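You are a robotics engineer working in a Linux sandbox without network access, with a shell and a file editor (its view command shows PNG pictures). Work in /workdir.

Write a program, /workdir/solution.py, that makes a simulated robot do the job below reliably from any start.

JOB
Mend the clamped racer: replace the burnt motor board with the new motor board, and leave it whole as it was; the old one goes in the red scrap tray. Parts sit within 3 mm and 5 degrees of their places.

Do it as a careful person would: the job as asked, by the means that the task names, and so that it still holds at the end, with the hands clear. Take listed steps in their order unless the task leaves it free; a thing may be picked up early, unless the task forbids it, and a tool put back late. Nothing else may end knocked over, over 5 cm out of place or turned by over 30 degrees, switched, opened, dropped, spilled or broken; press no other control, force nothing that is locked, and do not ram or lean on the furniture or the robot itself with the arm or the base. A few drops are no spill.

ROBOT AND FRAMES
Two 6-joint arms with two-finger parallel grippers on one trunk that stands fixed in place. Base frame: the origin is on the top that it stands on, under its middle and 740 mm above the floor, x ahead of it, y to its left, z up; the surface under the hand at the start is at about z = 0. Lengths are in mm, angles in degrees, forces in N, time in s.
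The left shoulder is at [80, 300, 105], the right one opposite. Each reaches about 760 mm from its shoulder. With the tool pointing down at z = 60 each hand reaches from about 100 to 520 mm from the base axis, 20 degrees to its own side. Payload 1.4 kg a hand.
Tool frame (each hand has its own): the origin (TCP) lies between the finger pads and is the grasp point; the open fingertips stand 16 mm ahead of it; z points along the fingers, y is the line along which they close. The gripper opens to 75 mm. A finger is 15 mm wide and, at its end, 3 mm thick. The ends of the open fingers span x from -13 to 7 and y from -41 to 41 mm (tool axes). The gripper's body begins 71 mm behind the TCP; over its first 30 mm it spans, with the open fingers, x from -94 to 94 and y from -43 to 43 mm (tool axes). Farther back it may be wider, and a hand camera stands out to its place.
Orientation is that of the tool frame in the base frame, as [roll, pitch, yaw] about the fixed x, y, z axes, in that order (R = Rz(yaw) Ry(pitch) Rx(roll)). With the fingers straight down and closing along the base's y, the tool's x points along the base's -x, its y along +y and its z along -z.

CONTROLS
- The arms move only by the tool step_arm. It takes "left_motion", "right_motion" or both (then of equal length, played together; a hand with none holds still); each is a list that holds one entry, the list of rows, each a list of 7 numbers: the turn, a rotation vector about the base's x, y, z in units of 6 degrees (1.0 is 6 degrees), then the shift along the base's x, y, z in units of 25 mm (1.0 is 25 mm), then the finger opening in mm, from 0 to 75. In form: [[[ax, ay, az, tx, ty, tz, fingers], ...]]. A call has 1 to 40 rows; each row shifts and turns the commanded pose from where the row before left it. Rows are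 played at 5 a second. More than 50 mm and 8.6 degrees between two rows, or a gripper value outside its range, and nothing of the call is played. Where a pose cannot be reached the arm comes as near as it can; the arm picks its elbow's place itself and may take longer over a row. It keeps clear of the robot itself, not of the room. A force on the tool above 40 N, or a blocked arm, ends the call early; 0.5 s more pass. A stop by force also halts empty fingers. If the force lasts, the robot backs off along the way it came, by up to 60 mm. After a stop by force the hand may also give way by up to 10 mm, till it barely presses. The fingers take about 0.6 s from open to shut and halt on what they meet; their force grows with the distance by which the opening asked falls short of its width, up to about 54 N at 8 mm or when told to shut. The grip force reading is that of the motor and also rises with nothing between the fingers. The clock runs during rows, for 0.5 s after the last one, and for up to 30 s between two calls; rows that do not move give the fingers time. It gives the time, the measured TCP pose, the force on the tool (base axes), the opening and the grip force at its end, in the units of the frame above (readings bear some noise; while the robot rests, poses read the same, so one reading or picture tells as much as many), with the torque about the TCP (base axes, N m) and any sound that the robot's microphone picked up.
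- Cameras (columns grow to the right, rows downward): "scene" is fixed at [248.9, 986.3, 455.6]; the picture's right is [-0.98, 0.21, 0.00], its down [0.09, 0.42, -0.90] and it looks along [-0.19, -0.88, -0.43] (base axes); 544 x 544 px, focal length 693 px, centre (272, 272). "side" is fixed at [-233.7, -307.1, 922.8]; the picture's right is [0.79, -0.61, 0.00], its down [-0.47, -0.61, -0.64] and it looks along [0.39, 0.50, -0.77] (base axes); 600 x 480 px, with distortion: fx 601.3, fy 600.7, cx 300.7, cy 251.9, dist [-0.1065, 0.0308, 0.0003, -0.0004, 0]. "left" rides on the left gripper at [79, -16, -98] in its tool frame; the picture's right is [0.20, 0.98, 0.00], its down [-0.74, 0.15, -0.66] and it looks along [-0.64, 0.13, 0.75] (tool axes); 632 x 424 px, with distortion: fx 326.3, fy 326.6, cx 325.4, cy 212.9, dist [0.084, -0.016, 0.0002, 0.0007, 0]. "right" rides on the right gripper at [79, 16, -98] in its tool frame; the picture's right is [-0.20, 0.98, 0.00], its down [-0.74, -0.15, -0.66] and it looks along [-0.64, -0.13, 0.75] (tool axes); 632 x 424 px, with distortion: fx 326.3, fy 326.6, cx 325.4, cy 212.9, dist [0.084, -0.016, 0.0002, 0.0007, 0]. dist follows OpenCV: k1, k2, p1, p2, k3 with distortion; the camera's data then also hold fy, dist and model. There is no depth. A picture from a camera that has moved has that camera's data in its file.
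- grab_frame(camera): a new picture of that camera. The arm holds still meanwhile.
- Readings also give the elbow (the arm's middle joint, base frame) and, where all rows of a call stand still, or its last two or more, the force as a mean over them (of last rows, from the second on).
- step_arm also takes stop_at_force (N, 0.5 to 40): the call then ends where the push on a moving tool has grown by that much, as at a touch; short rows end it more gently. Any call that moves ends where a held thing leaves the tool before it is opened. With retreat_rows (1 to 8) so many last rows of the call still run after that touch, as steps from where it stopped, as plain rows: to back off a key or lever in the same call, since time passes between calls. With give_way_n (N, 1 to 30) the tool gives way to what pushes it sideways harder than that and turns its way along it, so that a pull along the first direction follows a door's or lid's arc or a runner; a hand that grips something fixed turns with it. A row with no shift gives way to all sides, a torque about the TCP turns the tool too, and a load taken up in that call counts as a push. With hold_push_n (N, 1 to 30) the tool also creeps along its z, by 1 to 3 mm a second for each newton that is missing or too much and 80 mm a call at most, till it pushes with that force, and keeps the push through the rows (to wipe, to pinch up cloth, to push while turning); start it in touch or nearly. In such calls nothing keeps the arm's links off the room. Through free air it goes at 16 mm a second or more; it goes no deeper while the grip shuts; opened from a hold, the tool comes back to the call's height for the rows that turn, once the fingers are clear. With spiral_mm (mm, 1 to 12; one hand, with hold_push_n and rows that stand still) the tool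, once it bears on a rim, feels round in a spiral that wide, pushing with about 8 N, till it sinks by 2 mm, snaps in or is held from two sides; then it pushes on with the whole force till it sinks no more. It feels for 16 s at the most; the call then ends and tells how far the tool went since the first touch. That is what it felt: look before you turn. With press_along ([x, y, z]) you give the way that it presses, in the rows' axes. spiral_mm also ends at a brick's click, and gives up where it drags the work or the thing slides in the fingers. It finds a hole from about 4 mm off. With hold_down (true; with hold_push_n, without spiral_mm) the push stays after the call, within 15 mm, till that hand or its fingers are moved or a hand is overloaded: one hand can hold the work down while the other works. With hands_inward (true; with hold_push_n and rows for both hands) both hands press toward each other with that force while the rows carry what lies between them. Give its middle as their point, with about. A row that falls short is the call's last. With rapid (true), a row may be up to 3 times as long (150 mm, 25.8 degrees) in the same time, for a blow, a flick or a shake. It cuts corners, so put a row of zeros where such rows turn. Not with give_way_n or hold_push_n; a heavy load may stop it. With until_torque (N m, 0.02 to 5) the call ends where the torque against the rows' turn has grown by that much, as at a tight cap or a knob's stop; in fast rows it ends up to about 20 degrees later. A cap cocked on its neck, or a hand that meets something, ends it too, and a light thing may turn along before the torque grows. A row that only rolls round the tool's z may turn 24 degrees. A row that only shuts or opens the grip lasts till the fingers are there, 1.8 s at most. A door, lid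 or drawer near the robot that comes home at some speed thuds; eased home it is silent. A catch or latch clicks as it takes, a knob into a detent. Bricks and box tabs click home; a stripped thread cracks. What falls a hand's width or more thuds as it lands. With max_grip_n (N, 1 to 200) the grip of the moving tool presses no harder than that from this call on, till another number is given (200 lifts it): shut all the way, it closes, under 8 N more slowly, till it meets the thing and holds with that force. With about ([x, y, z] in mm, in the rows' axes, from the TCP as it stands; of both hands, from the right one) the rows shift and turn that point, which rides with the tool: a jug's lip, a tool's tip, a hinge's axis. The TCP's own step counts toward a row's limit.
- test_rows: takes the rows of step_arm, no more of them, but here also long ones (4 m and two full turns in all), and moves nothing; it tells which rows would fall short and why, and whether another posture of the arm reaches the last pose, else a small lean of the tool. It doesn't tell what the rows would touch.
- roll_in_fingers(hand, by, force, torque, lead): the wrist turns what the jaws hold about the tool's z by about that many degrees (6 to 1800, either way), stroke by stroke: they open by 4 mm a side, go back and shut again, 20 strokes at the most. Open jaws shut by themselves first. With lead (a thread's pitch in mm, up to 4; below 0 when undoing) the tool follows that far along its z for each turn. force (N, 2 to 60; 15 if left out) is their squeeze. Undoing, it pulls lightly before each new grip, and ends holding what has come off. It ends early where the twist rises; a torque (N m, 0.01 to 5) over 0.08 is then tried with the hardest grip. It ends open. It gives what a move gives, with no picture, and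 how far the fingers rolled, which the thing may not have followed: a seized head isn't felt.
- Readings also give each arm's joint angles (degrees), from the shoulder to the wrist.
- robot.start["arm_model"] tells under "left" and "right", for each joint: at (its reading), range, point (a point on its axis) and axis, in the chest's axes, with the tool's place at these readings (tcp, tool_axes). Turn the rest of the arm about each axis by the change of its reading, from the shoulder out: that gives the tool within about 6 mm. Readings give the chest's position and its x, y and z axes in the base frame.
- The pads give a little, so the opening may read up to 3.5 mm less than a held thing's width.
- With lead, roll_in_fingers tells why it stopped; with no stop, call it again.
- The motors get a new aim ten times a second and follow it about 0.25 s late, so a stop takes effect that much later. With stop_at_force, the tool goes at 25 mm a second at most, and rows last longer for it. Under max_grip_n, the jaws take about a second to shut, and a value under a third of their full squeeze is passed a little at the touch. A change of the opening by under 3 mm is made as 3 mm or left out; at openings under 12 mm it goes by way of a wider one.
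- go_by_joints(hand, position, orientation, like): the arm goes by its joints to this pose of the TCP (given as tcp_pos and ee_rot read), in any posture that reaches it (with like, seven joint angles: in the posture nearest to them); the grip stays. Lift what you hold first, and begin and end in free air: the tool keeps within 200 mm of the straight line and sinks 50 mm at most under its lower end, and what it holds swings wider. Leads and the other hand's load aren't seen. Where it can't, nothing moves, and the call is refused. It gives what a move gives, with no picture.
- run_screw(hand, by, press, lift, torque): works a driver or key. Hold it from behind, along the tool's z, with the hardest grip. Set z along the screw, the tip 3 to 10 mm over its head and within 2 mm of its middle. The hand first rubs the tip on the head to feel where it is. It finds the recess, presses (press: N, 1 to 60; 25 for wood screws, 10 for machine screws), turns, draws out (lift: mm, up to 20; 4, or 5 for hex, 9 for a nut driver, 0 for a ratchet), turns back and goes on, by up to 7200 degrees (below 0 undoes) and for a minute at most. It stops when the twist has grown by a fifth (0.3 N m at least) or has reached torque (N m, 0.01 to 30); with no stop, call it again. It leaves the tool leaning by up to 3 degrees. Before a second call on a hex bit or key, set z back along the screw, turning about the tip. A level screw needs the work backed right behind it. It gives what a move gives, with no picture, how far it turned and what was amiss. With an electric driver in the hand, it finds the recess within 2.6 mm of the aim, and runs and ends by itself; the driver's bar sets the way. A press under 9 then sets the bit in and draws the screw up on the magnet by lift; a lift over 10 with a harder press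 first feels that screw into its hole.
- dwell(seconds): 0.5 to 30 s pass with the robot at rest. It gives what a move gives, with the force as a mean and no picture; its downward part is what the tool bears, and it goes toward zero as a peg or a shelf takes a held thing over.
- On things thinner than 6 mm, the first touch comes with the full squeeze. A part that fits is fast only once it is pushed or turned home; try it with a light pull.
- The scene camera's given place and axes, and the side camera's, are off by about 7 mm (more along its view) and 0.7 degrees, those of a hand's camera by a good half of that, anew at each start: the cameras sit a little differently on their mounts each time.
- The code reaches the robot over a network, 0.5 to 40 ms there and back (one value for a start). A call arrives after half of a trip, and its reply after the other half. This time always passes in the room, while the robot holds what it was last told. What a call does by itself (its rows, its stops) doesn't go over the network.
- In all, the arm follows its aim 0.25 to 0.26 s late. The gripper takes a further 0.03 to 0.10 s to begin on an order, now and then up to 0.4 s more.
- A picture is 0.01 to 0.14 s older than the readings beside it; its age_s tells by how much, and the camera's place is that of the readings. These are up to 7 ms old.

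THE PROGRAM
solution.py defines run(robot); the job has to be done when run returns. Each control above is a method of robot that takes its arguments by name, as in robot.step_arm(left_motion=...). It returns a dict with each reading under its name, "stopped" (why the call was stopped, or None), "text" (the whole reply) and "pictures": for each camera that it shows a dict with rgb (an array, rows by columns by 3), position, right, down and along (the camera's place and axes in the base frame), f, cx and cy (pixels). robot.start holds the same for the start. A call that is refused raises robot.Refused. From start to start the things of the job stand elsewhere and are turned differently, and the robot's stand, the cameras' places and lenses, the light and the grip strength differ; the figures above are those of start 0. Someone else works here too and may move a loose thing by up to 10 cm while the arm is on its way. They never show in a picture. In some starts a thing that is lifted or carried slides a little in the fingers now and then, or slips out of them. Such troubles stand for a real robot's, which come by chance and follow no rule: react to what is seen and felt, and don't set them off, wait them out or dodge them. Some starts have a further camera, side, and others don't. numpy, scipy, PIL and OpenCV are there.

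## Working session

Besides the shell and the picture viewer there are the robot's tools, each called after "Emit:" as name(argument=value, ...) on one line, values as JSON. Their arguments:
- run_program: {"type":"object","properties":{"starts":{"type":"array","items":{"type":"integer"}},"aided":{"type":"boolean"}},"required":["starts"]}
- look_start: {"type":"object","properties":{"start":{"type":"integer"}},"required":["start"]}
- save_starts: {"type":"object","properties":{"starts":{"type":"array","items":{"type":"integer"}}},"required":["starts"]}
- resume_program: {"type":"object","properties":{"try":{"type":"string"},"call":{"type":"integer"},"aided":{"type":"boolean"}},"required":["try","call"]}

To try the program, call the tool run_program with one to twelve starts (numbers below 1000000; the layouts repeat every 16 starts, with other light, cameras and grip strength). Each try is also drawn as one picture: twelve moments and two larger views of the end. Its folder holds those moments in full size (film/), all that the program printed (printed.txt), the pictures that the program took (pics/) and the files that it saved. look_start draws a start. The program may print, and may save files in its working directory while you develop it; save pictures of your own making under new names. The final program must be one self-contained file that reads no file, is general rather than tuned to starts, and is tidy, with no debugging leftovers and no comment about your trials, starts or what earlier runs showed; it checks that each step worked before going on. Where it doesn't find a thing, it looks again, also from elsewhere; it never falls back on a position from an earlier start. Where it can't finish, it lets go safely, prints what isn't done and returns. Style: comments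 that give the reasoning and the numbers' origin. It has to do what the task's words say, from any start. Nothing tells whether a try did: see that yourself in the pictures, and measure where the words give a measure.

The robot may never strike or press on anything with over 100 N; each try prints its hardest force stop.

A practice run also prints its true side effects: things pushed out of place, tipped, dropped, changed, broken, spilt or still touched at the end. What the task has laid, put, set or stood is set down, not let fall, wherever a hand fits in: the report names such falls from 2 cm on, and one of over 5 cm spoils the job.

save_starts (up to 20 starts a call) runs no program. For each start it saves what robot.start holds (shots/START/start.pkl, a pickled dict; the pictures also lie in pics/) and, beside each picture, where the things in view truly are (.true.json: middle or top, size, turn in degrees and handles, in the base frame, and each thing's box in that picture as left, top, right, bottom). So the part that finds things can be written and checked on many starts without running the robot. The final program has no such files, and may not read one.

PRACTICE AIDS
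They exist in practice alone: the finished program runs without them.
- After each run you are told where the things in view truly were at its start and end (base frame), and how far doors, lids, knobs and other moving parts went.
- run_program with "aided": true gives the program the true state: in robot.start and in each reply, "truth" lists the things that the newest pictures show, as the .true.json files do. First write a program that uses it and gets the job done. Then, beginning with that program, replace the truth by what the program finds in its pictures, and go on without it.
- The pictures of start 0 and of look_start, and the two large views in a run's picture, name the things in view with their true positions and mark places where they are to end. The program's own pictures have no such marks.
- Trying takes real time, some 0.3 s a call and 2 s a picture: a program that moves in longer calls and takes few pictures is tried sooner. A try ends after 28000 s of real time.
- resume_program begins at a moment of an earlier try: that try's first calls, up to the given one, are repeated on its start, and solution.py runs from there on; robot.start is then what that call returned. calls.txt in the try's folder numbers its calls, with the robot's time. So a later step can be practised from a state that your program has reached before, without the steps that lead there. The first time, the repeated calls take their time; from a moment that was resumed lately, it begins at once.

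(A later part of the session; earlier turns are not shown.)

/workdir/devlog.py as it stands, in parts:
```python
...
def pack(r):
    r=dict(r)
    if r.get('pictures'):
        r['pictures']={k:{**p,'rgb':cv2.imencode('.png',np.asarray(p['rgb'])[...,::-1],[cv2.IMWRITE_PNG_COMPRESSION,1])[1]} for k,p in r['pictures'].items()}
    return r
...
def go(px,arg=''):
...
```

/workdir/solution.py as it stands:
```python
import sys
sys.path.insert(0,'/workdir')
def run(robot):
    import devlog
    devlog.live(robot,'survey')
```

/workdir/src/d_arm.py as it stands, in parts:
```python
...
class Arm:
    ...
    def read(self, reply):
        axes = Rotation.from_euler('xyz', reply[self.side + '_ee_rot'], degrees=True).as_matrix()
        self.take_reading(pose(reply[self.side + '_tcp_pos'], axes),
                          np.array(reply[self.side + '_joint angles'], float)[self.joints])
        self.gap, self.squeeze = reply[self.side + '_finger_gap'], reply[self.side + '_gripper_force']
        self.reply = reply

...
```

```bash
        # A held part hides most of the frame; then the calibration has to supply the tilt.
        fit = self.fit_racer(view, guess, *((3, 0.7) if laden else (15, 4)), starts())
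        if fit:
            self.note_racer(view, fit)
            if not laden:
                self.calibration.add(view, fit)
        return fit is not None

    def fit_loose(self, view, thing, floors):
        """All fits of the thing in the view, as (fit, floor). The leaflet shows the same things,
        but its prints do not match a level thing of the true size at the true height."""
        screens, out = self.screens(view, thing), []
        for floor in floors:
            for place in paint_spots(view, thing, floor):
                if floor > TRAY_FLOOR and self.racer.trusted and self.off_racer(place) > 110:
                    continue
                start, score = match_face(view, thing, pose(place), max(thing.half) * 1.2,
                                          range(0, thing.symmetry, 6), screens)
                if score < 0.25:
                    continue
                distance = length(place - view.eye)
                fit = Fit(view, thing.outlines, thing.solids, screens, start, 5 + distance / 20, 4)
                if fit.match > 0.65 and fit.amount > 25 and tilt_of(fit.pose) < 12:
                    if abs(fit.pose[2, 3] - floor) < 6 + distance / 10:
                        out.append((fit, floor))
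        return out

    def off_racer(self, place):
        return length(place[:2] - self.racer.pose[:2, 3])

    def see(self, view, thing):
        """Sight a thing anywhere in the view."""
        if thing in self.stack:
            return self.see_racer(view)
        floors = [0] if thing is self.tray or not thing.sighting else [0, thing.seat]
        fit, floor = max(self.fit_loose(view, thing, floors), default=(None, 0),
                         key=lambda found: found[0].match ** 2 * found[0].amount)
        thing.trusted = fit is not None
        if fit is None:
            return False
        T = fit.pose if thing.lettering is None else read_lettering(view, thing, fit.pose)
        if thing.sighting:   # of its equal poses, keep to the one it had
            change = wrap(yaw_of(thing.pose) - yaw_of(T))
            T = T @ pose(yaw=thing.symmetry * round(change / thing.symmetry))
        thing.note(view.arm, view.angles, T)
        if thing is self.tray or self.place_of(thing) == TABLE:
            self.calibration.add(view, fit, 0)
        if thing is not self.tray:
            self.table.note_under(thing)
        return True

    def see_held(self, view):
        """Measure how the part lies in the fingers; it may have slid or tipped in them."""
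        part, guess = view.arm.load, view.arm.load.pose
        fits = []
        for drop, pitch in ((0, 0), (5, 0), (0, 12), (0, -12), (10, 0), (5, 24), (5, -24)):
            start = moved(guess, np.r_[0, 0, -drop, view.tool[:3, 1] * pitch], guess[:3, 3])
            fits.append(Fit(view, part.outlines, part.solids, view.fingers, guess, 6, 8, start,
                            (16, 12, 8, 5, 3, 2, 2)))
            if fits[-1].match > 0.8:
                break
        fit = max(fits, key=lambda fit: fit.match)
        if fit.match > 0.6:
            part.note(view.arm, view.angles, fit.pose)
        return fit.match > 0.6

    def place_of(self, part):
        """Where a part that is not held lies, by its last sighting; None if in no proper place."""
        T = part.pose
        if part in self.stack:
            return STACK
        if self.tray.trusted and np.all(np.abs((inverse(self.tray.pose) @ T)[:2, 3]) < self.tray.half):
            return TRAY if T[2, 3] < TRAY_FLOOR + 8 and tilt_of(T) < 10 else None
        return TABLE if T[2, 3] < 6 + length(part.in_hand[:3, 3]) / 15 and tilt_of(T) < 8 else None

    def look(self, arm):
        view = arm.look()
        self.table.note(view)
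        return view

    def viewpoints(self, arm, place, wrists):
        """Poses that look at a place from 130 mm up, with the wrist turned by these angles."""
        radius = length(place[:2] - arm.base)
        near = arm.base + (place[:2] - arm.base) * np.clip(radius, 150, 340) / radius
        yaws = arm.bearing(place) + np.array(wrists)
        return [pose([*near, 130], DOWN, yaw) @ pose([25, 0, 0]) for yaw in yaws]

    def lookouts(self, arm, shift=0):
        return [mirrored(arm, x - shift, y - 1.5 * shift, z, yaw + shift / 2, 20)
                for x, y, z, yaw in LOOKOUTS]

    def find(self, thing):
        """Look for a thing: from here, round where it was, then over the whole table."""
        arms, stops = self.arms, []
        if self.working:
            stops.append((self.working, None))
        if thing.sighting:
            place = thing.pose[:3, 3]
            arms = sorted(arms, key=lambda arm: length(place[:2] - arm.base))
            stops += [(arms[0], T) for T in self.viewpoints(arms[0], place, (0, 80, -80))]
        stops += [(arm, T) for shift in (0, 40) for arm in arms for T in self.lookouts(arm, shift)]
        for arm, T in stops:
            if T is not None:
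                self.travel(arm, T)
            view = self.look(arm)
            if self.see(view, thing):
                return view
        raise GiveUp(f'the {thing.name} is nowhere to be seen')

    # ---- the first look round

    def survey(self):
        views = []
        for shift in (0, 40):
            for arm in self.arms:
                own = []
                for T in self.lookouts(arm, shift):
                    self.travel(arm, T)
                    own.append(arm.look())
                if not arm.calibrate_mount(own):
                    raise GiveUp(f'the {arm.side} camera does not show its fingers')
                for view in own:
                    view.refresh()
                self.table.learn(own)
                views += own
            if self.discover_racer(views):
                break
        else:
            raise GiveUp('the racer is nowhere to be seen')

        # Views with the wrist turned well to both sides tell the joints' errors apart.
        place = self.racer.pose[:3, 3]
        self.fitter = min(self.arms, key=lambda arm: length(place[:2] - arm.base))
        for T in self.viewpoints(self.fitter, place, (-75, 0, 75)):
            self.travel(self.fitter, T)
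            views.append(self.fitter.look())
            self.see_racer(views[-1])
        for thing in (self.tray, self.new):
            self.discover(thing, views)
        for view in views:
            view.refresh()
            self.table.note(view)
        for thing in (self.tray, self.new):
            if not thing.trusted:
                self.find(thing)

    def discover_racer(self, views):
        """The racer is found by its canopy, and borne out by the frame round it."""
        found = []
        for view in views:
            for top, _ in self.fit_loose(view, self.canopy, [self.canopy.seat]):
                start = top.pose @ pose([0, 0, -self.canopy.seat])
                fit = self.fit_racer(view, levelled(start), 20, 4, [start])
                if fit:
                    found.append((fit, view))
        if found:
            fit, best = max(found, key=lambda pair: pair[0].match ** 2 * pair[0].amount)
            self.note_racer(best, fit)
            self.calibration.add(best, fit)
            for view in views:
                if view is not best:
                    view.refresh()
                    if view.shows(self.seat(76)[None, :3, 3], view.fingers)[0]:
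                        self.see_racer(view)
        return bool(found)

    def discover(self, thing, views):
        found = []
        for view in views:
            view.refresh()
            found += [(fit.match ** 2 * fit.amount, view) for fit, _ in self.fit_loose(view, thing, [0])]
        if found:
            self.see(max(found, key=lambda pair: pair[0])[1], thing)

    # ---- moving about

    def travel(self, arm, goal):
        """Go to the goal, 12 mm or more above all that lies within the fingers' 65 mm of the way."""
        if self.working not in (None, arm):
            self.rest()
        self.working = arm
        heights = self.table.known([thing for thing in self.things if thing.sighting
                                    and thing is not arm.load])
        size = 2 * int(65 / Table.CELL) + 1
        heights = cv2.dilate(heights, cv2.getStructuringElement(cv2.MORPH_ELLIPSE, (size, size)))
        hang = 16 if arm.load is None else max(16, arm.tool[2, 3] - min(
            apply(arm.load.pose, solid.points)[:, 2].min() for solid in arm.load.solids))
        path = arm.path(goal, 25)
        places = np.array([arm.tool[:3, 3]] + [T[:3, 3] for T, _ in path])
        needed = np.maximum(self.table.at(heights, places[None, :, :2])[0], 20) + 12 + hang
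        # The hand lags, so it starts to climb early: slopes of 1 in 2 at the most.
        needed = (needed - length(places[:, None, :2] - places[:, :2]) / 2).max(1)
        if needed[0] > places[0, 2] + 3:
            arm.settle(raised(arm.tool, needed[0] - places[0, 2]), 5, 15)
        stopped = arm.follow([(raised(T, max(0, z - T[2, 3])), seed)
                              for (T, seed), z in zip(path, needed[1:])])
        if stopped:
            raise Mishap(f'the {arm.side} hand was stopped on its way: {stopped}')
        if length(goal[:3, 3] - arm.tool[:3, 3]) > 8:
            arm.settle(goal, 8, 15)

    def rest(self):
        arm = self.working
        arm.order = 75.0
        self.travel(arm, mirrored(arm, *REST))
        self.working = None

    # ---- choosing grasps and places

    def hand_costs(self, part, heights, places, yaws, floor):
        """For the part at these places and yaws: {(arm, grasp): cost of holding it there}."""
        out = {}
        for grasp in part.grasps:
            probes = apply(raised(part.grasp(grasp), floor), hand_probes(part.opening))
            cramped = crowding(self.table.room(heights, probes, places, yaws))
            out.update({(arm, grasp): cramped + strain(arm, places, yaws + grasp) for arm in self.arms})
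        return out

    def place_costs(self, part, heights, places, yaws, floor):
        """The same for setting it down, which needs room for the part as well."""
        rim = np.vstack([solid.points for solid in part.solids] + [disc(0, 0, part.half[0]), disc(0, 0, 8)])
        rim = np.c_[np.unique(rim[:, :2].round(), axis=0)]
        room = self.table.room(heights, np.c_[rim, np.full(len(rim), floor + 2)], places, yaws)
        extra = crowding(room) + sum(20 * (length(places - place) < 45)[:, None] for place in self.shunned)
        costs = self.hand_costs(part, heights, places, yaws, floor)
        return costs, extra

    def route(self, part, goal, direct=True):
        """The best next move toward the goal: (arm, grasp, pose to set it down or STACK).

        Where no grasp serves from here to the goal, the part is set down on the table on the
        way, placed and turned so that the grasp which does serve is an easy one.
        """
        here, heights = part.pose, self.table.heights(self.others(part))
        place, yaw = here[None, :2, 3], np.array([yaw_of(here)])
        arm = part.sighting[0]
        if arm.load is part:
            takes = {(arm, round(wrap(yaw_of(arm.tool @ pose(axes=DOWN)) - yaw[0]) / 90) % 4 * 90): 0.0}
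        elif part in self.stack:
            takes = {(self.fitter, 0): 0.0}
        else:
            takes = {key: cost[0, 0] for key, cost in
                     self.hand_costs(part, heights, place, yaw, here[2, 3]).items()}

        yaws, options = np.arange(0.0, 360, 15) + yaw_of(self.racer.pose), []
        effort = np.abs(wrap(yaws - yaw)) / 180

        def offer(costs, extra, places, floor):
            for key, cost in takes.items():
                total = cost + costs[key] + extra + effort
                row, column = np.unravel_index(np.argmin(total), total.shape)
                options.append((total[row, column], *key, pose([*places[row], floor], yaw=yaws[column])))

        finishers = [(self.fitter, 0)]
        if goal == TRAY:
            inside = [(x, y, 0) for x in range(-20, 21, 10) for y in range(-30, 31, 10)]
            places = apply(self.tray.pose, inside)[:, :2]
            costs, extra = self.place_costs(part, heights, places, yaws, TRAY_FLOOR)
            finishers = [key for key, cost in costs.items() if np.isfinite(cost).any()]
            if direct:
                offer(costs, extra, places, TRAY_FLOOR)
        elif goal == STACK and direct and finishers[0] in takes:
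            options.append((takes[finishers[0]], *finishers[0], STACK))

        if finishers and not any(option[0] < 6 for option in options):
            places = self.table.places[::4, ::4][(heights == 0)[::4, ::4]]
            places = places[np.min([length(places - arm.base) for arm in self.arms], 0) < 400]
            costs, extra = self.place_costs(part, heights, places, yaws, 0)
            onward = np.min([costs[key] for key in finishers], 0) + length(places - place)[:, None] / 100
            offer(costs, extra + onward + 6, places, 0)   # 6: the trouble of one more grasp

        best = min(options, key=lambda option: option[0], default=(np.inf,))
        if not np.isfinite(best[0]):
            raise Mishap(f'no hand can take the {part.name} further')
        return best[1:]

    # ---- handling parts

    def pick(self, arm, part, grasp):
        planned, clear = part.pose, part.height - part.tips + 8

        def goal():
            return (levelled(part.pose) if tilt_of(part.pose) < 5 else part.pose) @ part.grasp(grasp)

        arm.order = part.opening
        self.travel(arm, raised(goal(), clear + 45))
        for _ in range(4):
            if not self.see(self.look(arm), part):
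                part.trusted = False
                raise Mishap(f'the {part.name} is not where it was')
            change = difference(part.pose, planned)
            if length(change[:2]) > 30 or abs(change[5]) > 12:
                raise Mishap(f'the {part.name} lies otherwise than planned for')
            miss = difference(raised(goal(), clear), arm.tool)
            if length(miss[:2]) < 3 and abs(miss[2]) < 5 and length(miss[3:]) < 3:
                break
            arm.settle(raised(goal(), clear), 2.5, 12)
        else:
            raise Mishap(f'the hand does not get over the {part.name}')

        if arm.lower(goal(), 8) > 2.5:
            raise Mishap(f'the fingers met something beside the {part.name}')
        # The fingers draw the part into their middle and square to them.
        x, _, z = (inverse(arm.tool) @ part.pose)[:3, 3]
        in_hand = pose([x, 0, z], inverse(part.grasp(grasp))[:3, :3])
        arm.set_fingers(0.0)
        if not arm.grips(part):
            part.trusted = False
            raise Mishap(f'the fingers shut to {arm.gap} mm, which is not the {part.name}')
        on_posts = part.pose[2, 3] > 30 and self.off_racer(part.pose[:3, 3]) < 15
        arm.load, self.stack = part, [other for other in self.stack if other is not part]
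        part.note(arm, arm.angles, arm.tool @ in_hand)
        if on_posts:
            self.draw_off(arm)
        else:
            self.draw_out(arm)

    def draw_off(self, arm):
        """Lift the part straight up until it is clear of the posts."""
        part, top = arm.load, raised(arm.tool, POST_TOP + 12 - arm.load.pose[2, 3])
        for _ in range(3):
            arm.glide(top, 5, stop_at_force=20)
            if part.pose[2, 3] > POST_TOP + 6:
                return
        arm.unload()
        raise Mishap(f'the {part.name} does not come off')

    def draw_out(self, arm):
        """A part that lies close by a motor is drawn aside before it is lifted past it."""
        part = arm.load
        shifts = np.vstack([disc(0, 0, radius)[:, :2] for radius in (0, 10, 20, 30)])
        probes = np.vstack([apply(arm.tool, hand_probes(arm.gap))]
                           + [apply(raised(part.pose, 6), solid.points) for solid in part.solids])
        room = self.table.room(self.table.heights(self.others(part)), probes, shifts, [0])[:, 0]
        shift = shifts[np.argmax(np.minimum(room, 10) - length(shifts) / 10)]
        if shift.any():
            arm.glide(raised(arm.tool, 8), 5)
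            arm.glide(pose([*shift, 0]) @ arm.tool, 5, stop_at_force=10)

    def let_go(self, arm):
        """Open the fingers and lift them clear, to where the camera sees the part well."""
        part = arm.unload()
        arm.set_fingers(part.opening)
        arm.settle(raised(arm.tool, part.height - part.tips + 50), 8, 12)

    def set_down(self, arm, target):
        part = arm.load
        self.travel(arm, raised(target @ inverse(part.in_hand), 25))
        height = arm.lower(target @ inverse(part.in_hand), 5, 12)
        if abs(height) > 4:   # it may have slid in the fingers
            self.see_held(arm.look())
            if arm.lower(target @ inverse(part.in_hand), 5, 12) > 6:
                self.shunned.append(target[:2, 3])
                raise Mishap(f'something lies where the {part.name} was to go')
        self.let_go(arm)

    def check_tray(self, arm):
        """The tray is loose and may have been moved: see it again before anything is laid in."""
        before = self.tray.pose
        self.travel(arm, self.viewpoints(arm, before[:3, 3], [wrap(yaw_of(arm.tool @ pose(axes=DOWN))
                                                                   - arm.bearing(before[:3, 3])).clip(-60, 60)])[0])
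        if not self.see(self.look(arm), self.tray):
            raise Mishap('the tray is not where it was')

    def line_up(self, arm, height, within):
        """Bring the held part over the stack's middle, seeing both in the same picture."""
        part = arm.load
        for _ in range(5):
            view = arm.look()
            if not (self.see_held(view) and self.see_racer(view)):
                raise Mishap(f'the {part.name} and the racer are not both in sight')
            miss = difference(self.seat(height), part.pose)
            if length(miss[:2]) < within and -3 < miss[2] < 1.5 and abs(miss[5]) < 1 and length(miss[3:5]) < 2:
                return
            arm.glide(self.seat(height) @ inverse(part.in_hand), 4, stop_at_force=8)

    def mount(self, arm):
        part = arm.load
        self.travel(arm, self.seat(POST_TOP + 20) @ inverse(part.in_hand))
        if part.entry < POST_TOP:
            self.line_up(arm, POST_TOP + 5, 2)
            arm.lower(self.seat(part.entry + 8) @ inverse(part.in_hand), 6)
        self.line_up(arm, part.entry + 4, 1)
        goal = self.seat(part.seat) @ inverse(part.in_hand)
        height = arm.lower(goal, 5, 12)
        if height > 2:   # it bears on the posts' tips: feel round for the holes
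            arm.play([np.zeros(6)] * 2, hold_push_n=6, spiral_mm=4)
            height = arm.tool[2, 3] - goal[2, 3]
        if 2 < height < part.entry - part.seat - 3:
            height = arm.lower(goal, 8, 15)
        if height > 2.5:
            self.draw_off(arm)
            raise Mishap(f'the {part.name} stays {height:.0f} mm above its seat')
        if part is self.canopy:
            arm.play([np.zeros(6)] * 6, hold_push_n=15)
        self.let_go(arm)

    def check_seat(self, part, view):
        """A part seen in its seat belongs to the stack again."""
        if part not in self.stack and self.off_racer(part.pose[:3, 3]) < 10 and self.see_racer(view):
            miss = difference(part.pose, self.racer.pose @ pose([0, 0, part.seat]))
            if length(miss[:3]) < 2.5 and length(miss[3:]) < 4:
                self.stack.append(part)

    def bring(self, part, goal):
        """Move a part to its goal, and see it there. After a mishap it is looked for anew."""
        failed_fits = 0
        for _ in range(12):
            try:
                arm = self.working
                if arm is None or arm.load is None:
                    if not part.trusted:
                        self.check_seat(part, self.find(part))
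                    if self.place_of(part) == goal:
                        return
                    if goal == TRAY and not self.tray.trusted:
                        self.find(self.tray)
                    arm, grasp, _ = self.route(part, goal)
                    self.pick(arm, part, grasp)
                    failed_fits = 0
                # A part that twice fails to go on is set down, to be taken afresh.
                direct = self.tray.trusted if goal == TRAY else failed_fits < 2
                target = self.route(part, goal, direct)[2]
                if target is STACK:
                    failed_fits += 1
                    self.mount(arm)
                else:
                    if target[2, 3] == TRAY_FLOOR:
                        self.check_tray(arm)
                        target = self.route(part, goal)[2]
                    self.set_down(arm, target)
            except Mishap as mishap:
                print(f'{mishap}; trying again')
                self.back_off()
        raise GiveUp(f'the {part.name} could not be brought {goal}')

    def back_off(self):
        arm = self.working
        if arm.load is None and arm.gap < arm.order - 5 or arm.load is None and arm.order == 0:
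            arm.set_fingers(60.0)
        arm.glide(raised(arm.tool, max(0, 105 - arm.tool[2, 3])), 10)

    def work(self):
        self.survey()
        while self.steps:
            self.bring(*self.steps[0])
            self.steps.pop(0)
        self.rest()


def run(robot):
    job = Job(robot)
    try:
        job.work()
        print('Done: the new motor board is in the racer, the burnt one in the tray.')
    except (GiveUp, Mishap) as reason:
        print(f'Stopped: {reason}.')
        print('Not done:', '; '.join(f'{part.name} {goal}' for part, goal in job.steps))
E
cd ..; cat > mk.py <<'E'
import sys,glob
s=''.join(open(f).read() for f in sorted(glob.glob('/workdir/src/[a-f]_*.py')))
open('/workdir/sol.py','w').write(s)
if 'final' in sys.argv: open('/workdir/solution.py','w').write(s)
else:
    arg=' '.join(sys.argv[1:])
    open('/workdir/solution.py','w').write(f"import sys\nsys.path.insert(0,'/workdir')\ndef run(robot):\n    import devlog\n    devlog.live(robot,{arg!r})\n")
E
cat > devlog.py <<'E'
"""dev harness: records replies, logs, replays"""
import sys,pickle,time,glob,traceback,importlib,os
import numpy as np, cv2
sys.path.insert(0,'/workdir')
import sol
np.set_printoptions(precision=1,suppress=True,linewidth=220)
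class End(BaseException): pass
def pack(r):
    r=dict(r)
    if r.get('pictures'):
        r['pictures']={k:{**p,'rgb':cv2.imencode('.png',np.asarray(p['rgb'])[...,::-1],[cv2.IMWRITE_PNG_COMPRESSION,1])[1]} for k,p in r['pictures'].items()}
    return r
def unpack(r):
    r=dict(r)
    if r.get('pictures'):
        r['pictures']={k:{**p,'rgb':cv2.imdecode(p['rgb'],1)[...,::-1].copy()} for k,p in r['pictures'].items()}
    return r
class Refused(Exception): pass
class Proxy:
    def __init__(s,robot,tape=None,upto=10**9):
        s.robot=robot; s.tape=tape; s.upto=upto; s.rec=[]; s.n=0; s.truth={}
        s.start=unpack(tape['start']) if tape else robot.start
        s.Refused=robot.Refused if robot else Refused
    def __getattr__(s,name):
        def call(**kw):
            if s.tape and s.n<min(s.upto,len(s.tape['calls'])):
                n,k,r=s.tape['calls'][s.n]
                if n!=name or k.keys()!=kw.keys(): print('TAPE DIVERGES at',s.n+1,n,name,list(k),list(kw)); raise End()
                s.rec.append((n,k,r)); r=unpack(r)
            elif s.robot is None: raise End()
            else:
                r=getattr(s.robot,name)(**kw); s.rec.append((name,kw,pack(r)))
            s.n+=1
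            if 'truth' in r:
                t=r['truth']; t=t['things'] if isinstance(t,dict) else t
                for x in t: s.truth[x['name']]=x
            if name!='grab_frame':
                h='left' if 'left_motion' in kw else 'right'
                extra=[l for l in r['text'].split('\n') if not l.startswith(('left_','right_','time_s','chest','left joints','right joints','stopped'))]
                o={k:v for k,v in kw.items() if 'motion' not in k}
                rows=np.array(kw[h+'_motion'][0])
                if VERBOSE[0]: print(f"  #{s.n} t{r['time_s']} {h[0]} n{len(rows)} d{rows[:,3:6].sum(0)*25} {o or ''} p{np.array(r[h+'_tcp_pos'])} F{np.array(r[h+'_wrist_force'])} gap {r[h+'_finger_gap']}/{r[h+'_gripper_force']}",(r['stopped'] or '')[:70],[e[:110] for e in extra] or '')
            return r
        return call
VERBOSE=[True]; PX=[None]; JOB=[None]; HOOK={}
def fmt(T): return f"{T[:3,3]} yaw {sol.yaw_of(T):.1f} tilt {sol.tilt_of(T):.1f}"
def instrument():
    if hasattr(sol,'_done'): return
    sol._done=True
    def wrapm(cls,name,before=None,after=None):
        f=getattr(cls,name)
        def g(self,*a,**k):
            if before: before(self,*a,**k)
            r=f(self,*a,**k)
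            if after: after(self,r,*a,**k)
            if name in HOOK: HOOK[name](self,r,*a,**k)
            return r
        setattr(cls,name,g)
    J=sol.Job
    wrapm(J,'__init__',after=lambda s,r,*a:JOB.__setitem__(0,s))
    wrapm(sol.Arm,'look',after=lambda s,r:setattr(r,'n',PX[0].n))
    def fit_after(s,r,view,outlines,solids,screens,*a,**k):
        s.view,s.outlines,s.solids,s.screens=view,outlines,solids,screens; s.cam=view.to_camera@s.pose; FITS.append(s); LAST.append(s)
        if len(FITS)>400: del FITS[0]
    wrapm(sol.Fit,'__init__',after=fit_after)
    def ms():
        o=' '.join(f'{f.match:.2f}/{f.amount:.0f}' for f in LAST); LAST.clear(); return '('+o+')'
    wrapm(sol.Arm,'calibrate_mount',after=lambda s,r,v:print('mount',s.side,sol.difference(s.mount,s.given_mount),ms()))
    def see_after(s,r,view,thing):
        if thing not in s.stack: print(f' see#{view.n}',thing.name,fmt(thing.pose) if r else 'NO',ms())
    wrapm(J,'see',after=see_after)
    wrapm(J,'see_racer',after=lambda s,r,view:print(f' racer#{view.n}',fmt(s.racer.pose) if r else 'NO',ms()))
    wrapm(J,'see_held',after=lambda s,r,view:print(f' held#{view.n}',view.arm.load.in_hand[:3,3],sol.turn_of(view.arm.load.in_hand@sol.pose(axes=sol.DOWN)),'' if r else 'NO',fmt(view.arm.load.pose),ms()))
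    wrapm(J,'survey',after=lambda s,r:print('survey done: offsets',s.arms[0].offsets,s.arms[1].offsets,'racer',fmt(s.calibration.racer)))
    wrapm(J,'discover_racer',after=lambda s,r,v:print('discover_racer',r,ms()))
    wrapm(J,'discover',after=lambda s,r,t,v:print('discover',t.name,t.trusted,ms()))
    wrapm(J,'bring',before=lambda s,p,g:print('=== bring',p.name,g))
    wrapm(J,'route',after=lambda s,r,p,g,*a:print(' route',r[0].side,r[1],r[2] if isinstance(r[2],str) else fmt(r[2])))
    for n in ('pick','mount','set_down','find','line_up','let_go'): wrapm(J,n,before=lambda s,*a,n=n:print('-',n,*[x.name for x in a if hasattr(x,'name')]))
    wrapm(sol.Arm,'lower',after=lambda s,r,*a:print(f' lower -> {r:.1f}'))
    def seat_after(s,r,p,v):
        if s.off_racer(p.pose[:3,3])<30: print(' seat check',p.name,sol.difference(p.pose,s.racer.pose@sol.pose([0,0,p.seat])),p in s.stack)
    wrapm(J,'check_seat',after=seat_after)
FITS=[]; LAST=[]
def go(px,arg=''):
    instrument(); PX[0]=px; t=time.process_time()
    try:
        if 'survey' in arg:
            j=sol.Job(px); j.survey()
        elif 'exp' in arg:
            import exp; exp.run(px)
        else: sol.run(px)
    except End: print('end of tape')
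    except Exception: traceback.print_exc(file=sys.stdout)
    j=JOB[0]
    print('calls',px.n,'pics',sum(n=='grab_frame' for n,_,_ in px.rec),'cpu',round(time.process_time()-t,1),'offsets',j.arms[0].offsets,j.arms[1].offsets)
def live(robot,arg=''):
    tape=None; upto=0
    if arg.startswith('resume'):
        _,run,upto=arg.split()[:3]; tape=pickle.load(open(f'/workdir/runs/{run}/tape.pkl','rb')); upto=int(upto)
    px=Proxy(robot,tape,upto)
    try: go(px,arg)
    finally: pickle.dump(dict(start=pack(px.start),calls=px.rec),open('tape.pkl','wb'))
def replay(run,arg='',upto=10**9):
    d=glob.glob(f'/workdir/runs/{run}*')[0]
    go(Proxy(None,pickle.load(open(d+'/tape.pkl','rb')),upto),arg)
def draw(fit,sc=1.5,im=None):
    v=fit.view
    if im is None: im=cv2.resize(v.rgb.astype(np.uint8),None,fx=sc,fy=sc,interpolation=cv2.INTER_CUBIC)
    T=v.place@fit.cam
    for o in fit.outlines:
        P,px,n,_=sol.trace(v,o,T); ok=v.shows(sol.apply(T,P),fit.screens+sol.planes_of(fit.solids,T))
        if not ok.any(): continue
        t,w=sol.find_edges(v,o,px[ok],n[ok],2)
        for u,g in zip(px[ok],(sol.length(t-px[ok])<1.3)&(w>0.2)):
            cv2.circle(im,tuple(((u+0.5)*sc*16-8).astype(int).tolist()),12,(0,255,255) if g else (255,0,255),-1,cv2.LINE_AA,4)
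    return im
def save(im,f='/tmp/m.png'): cv2.imwrite(f,np.ascontiguousarray(im)[...,::-1])
if __name__=='__main__':
    if '-q' in sys.argv: VERBOSE[0]=False
    replay(sys.argv[1],' '.join(sys.argv[2:]))
E
python mk.py survey; python - <<'E'
import pickle,sol,numpy as np,time
np.set_printoptions(precision=1,suppress=True)
class R: start=pickle.load(open('shots/0/start.pkl','rb'))
j=sol.Job(R)
for a in j.arms:
    print(a.angles,a.given_mount[:3,3])
    for T in j.lookouts(a)+j.lookouts(a,40)+[sol.mirrored(a,*sol.REST)]:
        t=time.time(); q=a.posture(T); print(q,sol.difference(T,a.true_pose(q)),round(time.time()-t,3))
E
```

```text
[ 0.5  4.4 98.6 77.9 89.7  0.6] [ 78.  -16.9 -98.2]
[ -6.5 -32.  120.7  82.  107.8  62. ] [ 0. -0.  0.  0.  0.  0.] 0.002
[-13.6 -35.2 118.   77.7  85.4 -12.8] [ 0. -0. -0.  0.  0.  0.] 0.001
[-12.5 -34.5 122.   86.   74.8 -93.9] [-0.4  0.2  0.5 -6.1  6.9 -4.1] 0.003
[ 38.8 -24.5 110.2  81.5  74.5 -49.5] [ 0. -0. -0.  0.  0.  0.] 0.001
[ 50.7 -22.6 109.7  74.2  96.9  19.5] [-0.  0.  0.  0.  0.  0.] 0.001
[ -7.7 -49.5 126.9  86.   89.9  74.7] [-7.4 -1.3 -4.7 16.6 14.7 10.4] 0.011
[ 20.9 -42.5 119.9  86.  102.1  38.9] [-0.1 -0.   0.1  1.2  0.9  0.5] 0.002
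[  9.6 -41.6 124.2  85.8  73.7 -53.7] [ 0.  0. -0.  0.  0.  0.] 0.002
[ 62.9 -22.5 109.7  73.   87.6  -6.7] [-0.  0.  0.  0.  0.  0.] 0.001
[ 70.2 -12.6 102.3  80.1 107.3  58.6] [-0. -0.  0.  0.  0.  0.] 0.001
[ -5.5 -13.6 115.4  78.2  90.   -5.5] [0. 0. 0. 0. 0. 0.] 0.001
[ 0.5 26.2 73.5 82.  89.7  0.7] [ 79.   16.  -97.6]
[ -6.5 -32.  120.8  82.  107.8  62.1] [0. 0. 0. 0. 0. 0.] 0.002
[-13.6 -35.2 118.   77.7  85.4 -12.8] [0. 0. 0. 0. 0. 0.] 0.002
[-12.5 -34.5 121.9  86.   74.8 -93.9] [-0.4 -0.2  0.5  6.1  6.9  4.1] 0.004
[ 38.8 -24.5 110.2  81.4  74.5 -49.5] [ 0.  0. -0.  0.  0.  0.] 0.002
[ 50.7 -22.6 109.7  74.2  96.9  19.5] [ 0.  0. -0.  0.  0.  0.] 0.002
[ 13.1 -55.3 128.7  86.  104.1  95.4] [-7.5  3.  -4.  -9.3 21.2 -8.9] 0.01
[ 21.  -42.5 119.9  86.  102.1  38.9] [-0.1  0.   0.1 -1.1  0.9 -0.5] 0.003
[  9.6 -41.6 124.1  85.8  73.7 -53.7] [ 0. -0. -0.  0.  0.  0.] 0.002
[ 62.9 -22.5 109.7  72.9  87.6  -6.7] [ 0.  0. -0.  0.  0.  0.] 0.002
[ 70.2 -12.6 102.3  80.1 107.3  58.6] [0. 0. 0. 0. 0. 0.] 0.001
[ -5.5 -13.6 115.4  78.2  90.   -5.5] [ 0. -0.  0.  0.  0.  0.] 0.002
```

Emit:
run_program(starts=[0,15])

```text
start 0: the program ran to its end; ended at 58 s after 28 calls; force stops 0; side effects: none; picture: runs/011_start0/film.png
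truly, at the start (base frame, mm): new motor board middle [151.0, 14.0, 5.0], turned -95.0 degrees; drone canopy middle [197.0, 160.0, 58.0], turned -90.0 degrees; red scrap tray top [200.0, 450.0, 4.0], turned -90.0 degrees; leaflet middle [404.0, 237.0, 133.0], turned -92.0 degrees; glue gun middle [565.0, -360.0, 18.0], turned -86.0 degrees; scrap tray middle [200.0, 450.0, 13.0], turned -90.0 degrees
truly, at the end (base frame, mm): new motor board middle [151.0, 14.0, 5.0], turned -95.0 degrees; drone canopy middle [197.0, 160.0, 58.0], turned -90.0 degrees; red scrap tray top [200.0, 450.0, 4.0], turned -90.0 degrees; leaflet middle [404.0, 237.0, 133.0], turned -92.0 degrees; scrap tray middle [200.0, 450.0, 13.0], turned -90.0 degrees; glue gun middle [565.0, -360.0, 18.0], turned -86.0 degrees
196.3 331.8 166.9] F[ 0.7 -1.7 -0.5] gap 74.9/0.0  
  #5 t10.7 l n15 d[  3.8  -1.9 -17.3]  p[204.4 331.5 153.7] F[-0.3 -0.2  0.7] gap 74.9/0.0  
  #7 t14.7 l n17 d[ -15.4 -151.5   26.2]  p[184.6 181.3 174.9] F[-0.1  1.1 -0.8] gap 74.9/0.2  
  #9 t18.1 l n14 d[  4.5 -32.1   5.3]  p[189.5 148.4 181.3] F[ 0.3  1.  -1. ] gap 74.9/0.0  
mount left [-3.1  2.   3.2  0.5  0.  -0.4] (0.89/156 0.86/150 0.75/131 0.91/159 0.97/169)
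  #11 t21.9 l n14 d[ 34.9 171.1 -51. ]  p[224.6 317.7 133.9] F[-1.7 -0.7 -0.8] gap 74.9/0.0  
  #12 t25.0 r n13 d[-197.2  -34.4   29.3]  p[ 201.8 -328.7  152.3] F[0.3 0.9 0.8] gap 74.9/0.1  
  #14 t28.4 r n14 d[-1.  -0.8 17.6]  p[ 196.6 -331.1  168.3] F[ 0.6  1.2 -1.3] gap 74.9/0.1  
  #16 t32.0 r n15 d[  3.7   1.1 -18.6]  p[ 203.5 -330.8  152.9] F[-0.5 -0.9  1.2] gap 74.9/0.0  
  #18 t36.0 r n17 d[-13.  150.4  26.7]  p[ 186.2 -183.1  175.9] F[-0.5 -1.2 -1.2] gap 74.9/0.1  
  #20 t39.5 r n14 d[ 4.4 32.7  3.5]  p[ 191.2 -148.1  181.6] F[-0.5  0.  -0.3] gap 74.9/0.1  
mount right [ 1.2 -1.6  3.8  0.4  0.3 -0.1] (0.95/165 0.96/166 0.95/165 0.83/144 0.78/136)
 racer#6 [206.4 163.8  -1.1] yaw -0.3 tilt 0.4 (0.08/11 0.14/13 0.25/26 0.89/70 0.20/15 0.05/3 0.78/155 0.98/98 0.06/8 0.96/230 1.00/105 0.98/162 0.05/3 0.85/45 0.26/49 0.14/12 0.78/155 0.78/155 0.78/155 0.78/154 0.28/57 0.46/85)
 racer#10 [207.6 163.4   0.7] yaw -0.7 tilt 0.5 (0.98/162)
 racer#19 NO (0.52/93 0.52/93 0.52/93 0.52/93 0.52/93 0.52/93)
discover_racer True ()
  #22 t46.5 r n14 d[  34.1 -172.1  -51.8]  p[ 223.  -319.8  129.9] F[-1.2  1.  -1.8] gap 74.9/0.1  
  #23 t51.2 l n20 d[  -9.1 -131.3   -5.6]  p[215.6 188.7 127.1] F[-1.5  1.9 -1.8] gap 74.9/0.1  
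 racer#24 [208.2 164.2   0.8] yaw -0.6 tilt 0.5 (0.96/441)
  #25 t54.5 l n13 d[-31.  -10.8   2.2]  p[185.1 176.1 129. ] F[-0.6  0.2 -0.8] gap 74.9/0.1  
 racer#26 [207.5 165.    0.9] yaw 0.1 tilt 0.3 (0.97/483)
  #27 t58.0 l n13 d[ -0.2 -28.9   0.7]  p[186.7 145.9 131.4] F[ 1.1 -0.6  1.6] gap 74.9/0.0  
 racer#28 [207.  162.2   0.9] yaw 0.1 tilt 0.4 (0.88/420)
 see#2 scrap tray [201.8 456.5   0.1] yaw 0.1 tilt 0.8 (0.97/89 0.94/82 1.00/38 0.97/89)
discover scrap tray True ()
 see#26 new motor board [154.4  17.9   0.5] yaw -4.5 tilt 0.2 (0.55/49 0.57/51 0.71/69 0.55/62 0.94/117 0.94/117)
discover new motor board True ()
survey done: offsets [-0.  -0.7  0.3 -0.8  0.8 -2.5] [-0. -0. -0.  0.  0.  0.] racer [208.5 164.    0. ] yaw 0.0 tilt 0.0
calls 28 pics 13 cpu 7.2 offsets [-0.  -0.7  0.3 -0.8  0.8 -2.5] [-0. -0. -0.  0.  0.  0.]

start 15: the program ran to its end; ended at 53 s after 27 calls; force stops 0; side effects: none; picture: runs/011_start15/film.png
truly, at the start (base frame, mm): new motor board middle [133.0, -158.0, 5.0], turned 69.0 degrees; drone canopy middle [247.0, -140.0, 58.0], turned -90.0 degrees; red scrap tray top [250.0, 150.0, 4.0], turned -90.0 degrees; leaflet middle [504.0, -156.0, 133.0], turned -86.0 degrees; scrap tray middle [250.0, 150.0, 13.0], turned -90.0 degrees; duct tape middle [615.0, 380.0, 24.0], turned -94.0 degrees; glue gun middle [615.0, -660.0, 18.0], turned -86.0 degrees
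truly, at the end (base frame, mm): new motor board middle [133.0, -158.0, 5.0], turned 69.0 degrees; drone canopy middle [247.0, -140.0, 58.0], turned -90.0 degrees; red scrap tray top [250.0, 150.0, 4.0], turned -90.0 degrees; scrap tray middle [250.0, 150.0, 13.0], turned -90.0 degrees; leaflet middle [504.0, -156.0, 133.0], turned -86.0 degrees; duct tape middle [615.0, 380.0, 24.0], turned -94.0 degrees
2 -0.2] gap 75.0/0.1  
  #5 t10.4 l n15 d[  1.5  -4.1 -18.1]  p[201.  328.7 152.7] F[ 0.8 -0.8  0.7] gap 75.0/0.1  
  #7 t14.2 l n16 d[ -12.6 -147.6   27.1]  p[184.8 182.8 178.1] F[0.7 0.1 0.3] gap 75.0/0.0  
  #9 t17.6 l n14 d[  3.8 -31.6   1.7]  p[190.8 149.6 179. ] F[ 0.1  1.8 -1.5] gap 75.0/0.0  
mount left [ 0.1  0.8  6.2 -0.4 -0.   0.2] (0.70/123 0.94/165 0.97/171 0.76/133 0.80/140)
  #11 t21.4 l n14 d[ 33.3 170.6 -48.8]  p[224.4 319.3 132.5] F[ 1.4 -0.1  0.5] gap 75.0/0.1  
  #12 t24.6 r n13 d[-197.6  -33.9   29.5]  p[ 202.8 -329.   152.5] F[ 1.  -0.2  1.7] gap 75.0/0.1  
  #14 t28.0 r n14 d[-2.1 -0.7 17.8]  p[ 196.6 -329.7  168.3] F[-0.4  0.3 -0.8] gap 75.0/0.1  
  #16 t31.5 r n15 d[  3.5   0.  -18.4]  p[ 203.1 -330.5  152.5] F[ 0.4 -0.9  0.8] gap 75.0/0.0  
  #18 t35.3 r n16 d[-13.  149.8  27.4]  p[ 188.2 -180.3  177.2] F[-0.7 -1.3 -1.8] gap 75.0/0.1  
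  #20 t38.7 r n14 d[ 2.  29.5  2.9]  p[ 189.8 -150.4  181.3] F[ 0.1 -0.4 -0.1] gap 75.0/0.0  
mount right [ 1.5  0.6  2.2  0.3  0.1 -0.2] (0.95/162 0.94/159 0.89/151 0.90/153 0.90/153)
 racer#8 NO (0.46/19 0.16/10 0.29/19 0.18/17 0.06/2 0.22/23 0.09/4 0.87/62 0.05/4 0.67/161 0.98/118 0.16/15 0.92/268 0.98/107 0.20/12 0.96/380 0.02/3 0.02/4 0.02/4 0.02/4 0.02/4 0.02/3)
 racer#10 NO (0.07/14 0.09/22 0.07/14 0.07/14 0.07/14 0.07/14)
 racer#17 [ 251.9 -142.6   -0.3] yaw -0.8 tilt 0.2 (0.66/160 0.67/161 0.67/161 0.24/55 0.66/160 0.67/161)
 racer#19 [ 249.4 -141.5    0.4] yaw -0.5 tilt 0.2 (0.92/267)
discover_racer True ()
  #22 t46.1 r n12 d[ 45.4  28.  -52.8]  p[ 233.6 -122.5  126. ] F[-1.2 -1.3 -1. ] gap 75.0/0.1  
 racer#23 [ 248.9 -142.2    0.6] yaw -0.9 tilt 0.2 (0.98/468)
  #24 t49.4 r n13 d[ -0.1 -29.4   2.4]  p[ 235.3 -152.   129. ] F[0.3 0.1 0. ] gap 75.0/0.0  
 racer#25 [ 249.  -142.9    0.7] yaw -0.2 tilt 0.2 (0.97/491)
  #26 t52.7 r n13 d[26.5 -9.6  0.1]  p[ 263.2 -161.1  130.5] F[1.4 0.9 0.6] gap 75.0/0.0  
 racer#27 [ 250.6 -142.2    0.3] yaw -0.4 tilt 0.2 (0.96/439)
 see#10 scrap tray [266.2 151.    0.5] yaw 178.5 tilt 0.2 (1.00/52 0.99/87 0.94/112 1.00/43 1.00/48 0.00/0 0.50/3 0.94/112)
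discover scrap tray True ()
 see#27 new motor board [ 128.4 -159.5   -0.3] yaw 159.1 tilt 0.1 (0.36/27 0.58/60 1.00/82 0.96/114 0.92/137 0.92/137)
discover new motor board True ()
survey done: offsets [ 0.  -1.5 -0.5 -2.7 -2.6  1.3] [ 0.  -0.7  0.5  0.6 -0.1 -2.7] racer [ 250.3 -141.7    0. ] yaw -0.5 tilt 0.0
calls 27 pics 13 cpu 8.6 offsets [ 0.  -1.5 -0.5 -2.7 -2.6  1.3] [ 0.  -0.7  0.5  0.6 -0.1 -2.7]
```

```bash
cd /workdir; python - <<'E'
s=open('devlog.py').read()
s=s.replace('''    try: go(px,arg)
    finally: pickle.dump(dict(start=pack(px.start),calls=px.rec),open('tape.pkl','wb'))
''','''    out=sys.stdout; sys.stdout=f=open('log.txt','w')
    try: go(px,arg)
    finally:
        sys.stdout=out; f.close(); pickle.dump(dict(start=pack(px.start),calls=px.rec),open('tape.pkl','wb'))
        L=open('log.txt').read().split('\\n')
        print('\\n'.join(l[:110] for l in L if 'trying again' in l or l.startswith(('Done','Stopped','Not done','Traceback','EXP','TAPE')) or 'Error' in l)[-700:])
''')
open('devlog.py','w').write(s)
E
python mk.py
```

```text
(no output)
```

Emit:
run_program(starts=[0])

```text
start 0: the program ran to its end; ended at 355 s after 277 calls; force stops 0; side effects: none; picture: runs/012_start0/film.png
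truly, at the start (base frame, mm): new motor board middle [151.0, 14.0, 5.0], turned -95.0 degrees; drone canopy middle [197.0, 160.0, 58.0], turned -90.0 degrees; red scrap tray top [200.0, 450.0, 4.0], turned -90.0 degrees; leaflet middle [404.0, 237.0, 133.0], turned -92.0 degrees; glue gun middle [565.0, -360.0, 18.0], turned -86.0 degrees; scrap tray middle [200.0, 450.0, 13.0], turned -90.0 degrees
truly, at the end (base frame, mm): new motor board middle [151.0, 14.0, 5.0], turned -95.0 degrees; flight controller middle [313.0, 454.0, 5.0], turned -45.0 degrees; drone canopy middle [305.0, 357.0, 18.0], turned -75.0 degrees; burnt motor board middle [55.0, 124.0, 5.0], turned -121.0 degrees; red scrap tray top [200.0, 450.0, 4.0], turned -90.0 degrees; scrap tray middle [200.0, 450.0, 13.0], turned -90.0 degrees; glue gun middle [565.0, -360.0, 18.0], turned -86.0 degrees
something lies where the canopy was to go; trying again
something lies where the flight controller was to go; trying again
something lies where the flight controller was to go; trying again
something lies where the flight controller was to go; trying again
something lies where the flight controller was to go; trying again
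Stopped: the burnt motor board could not be brought in the tray.
Not done: burnt motor board in the tray; new motor board on the racer; flight controller on the racer; canopy
```

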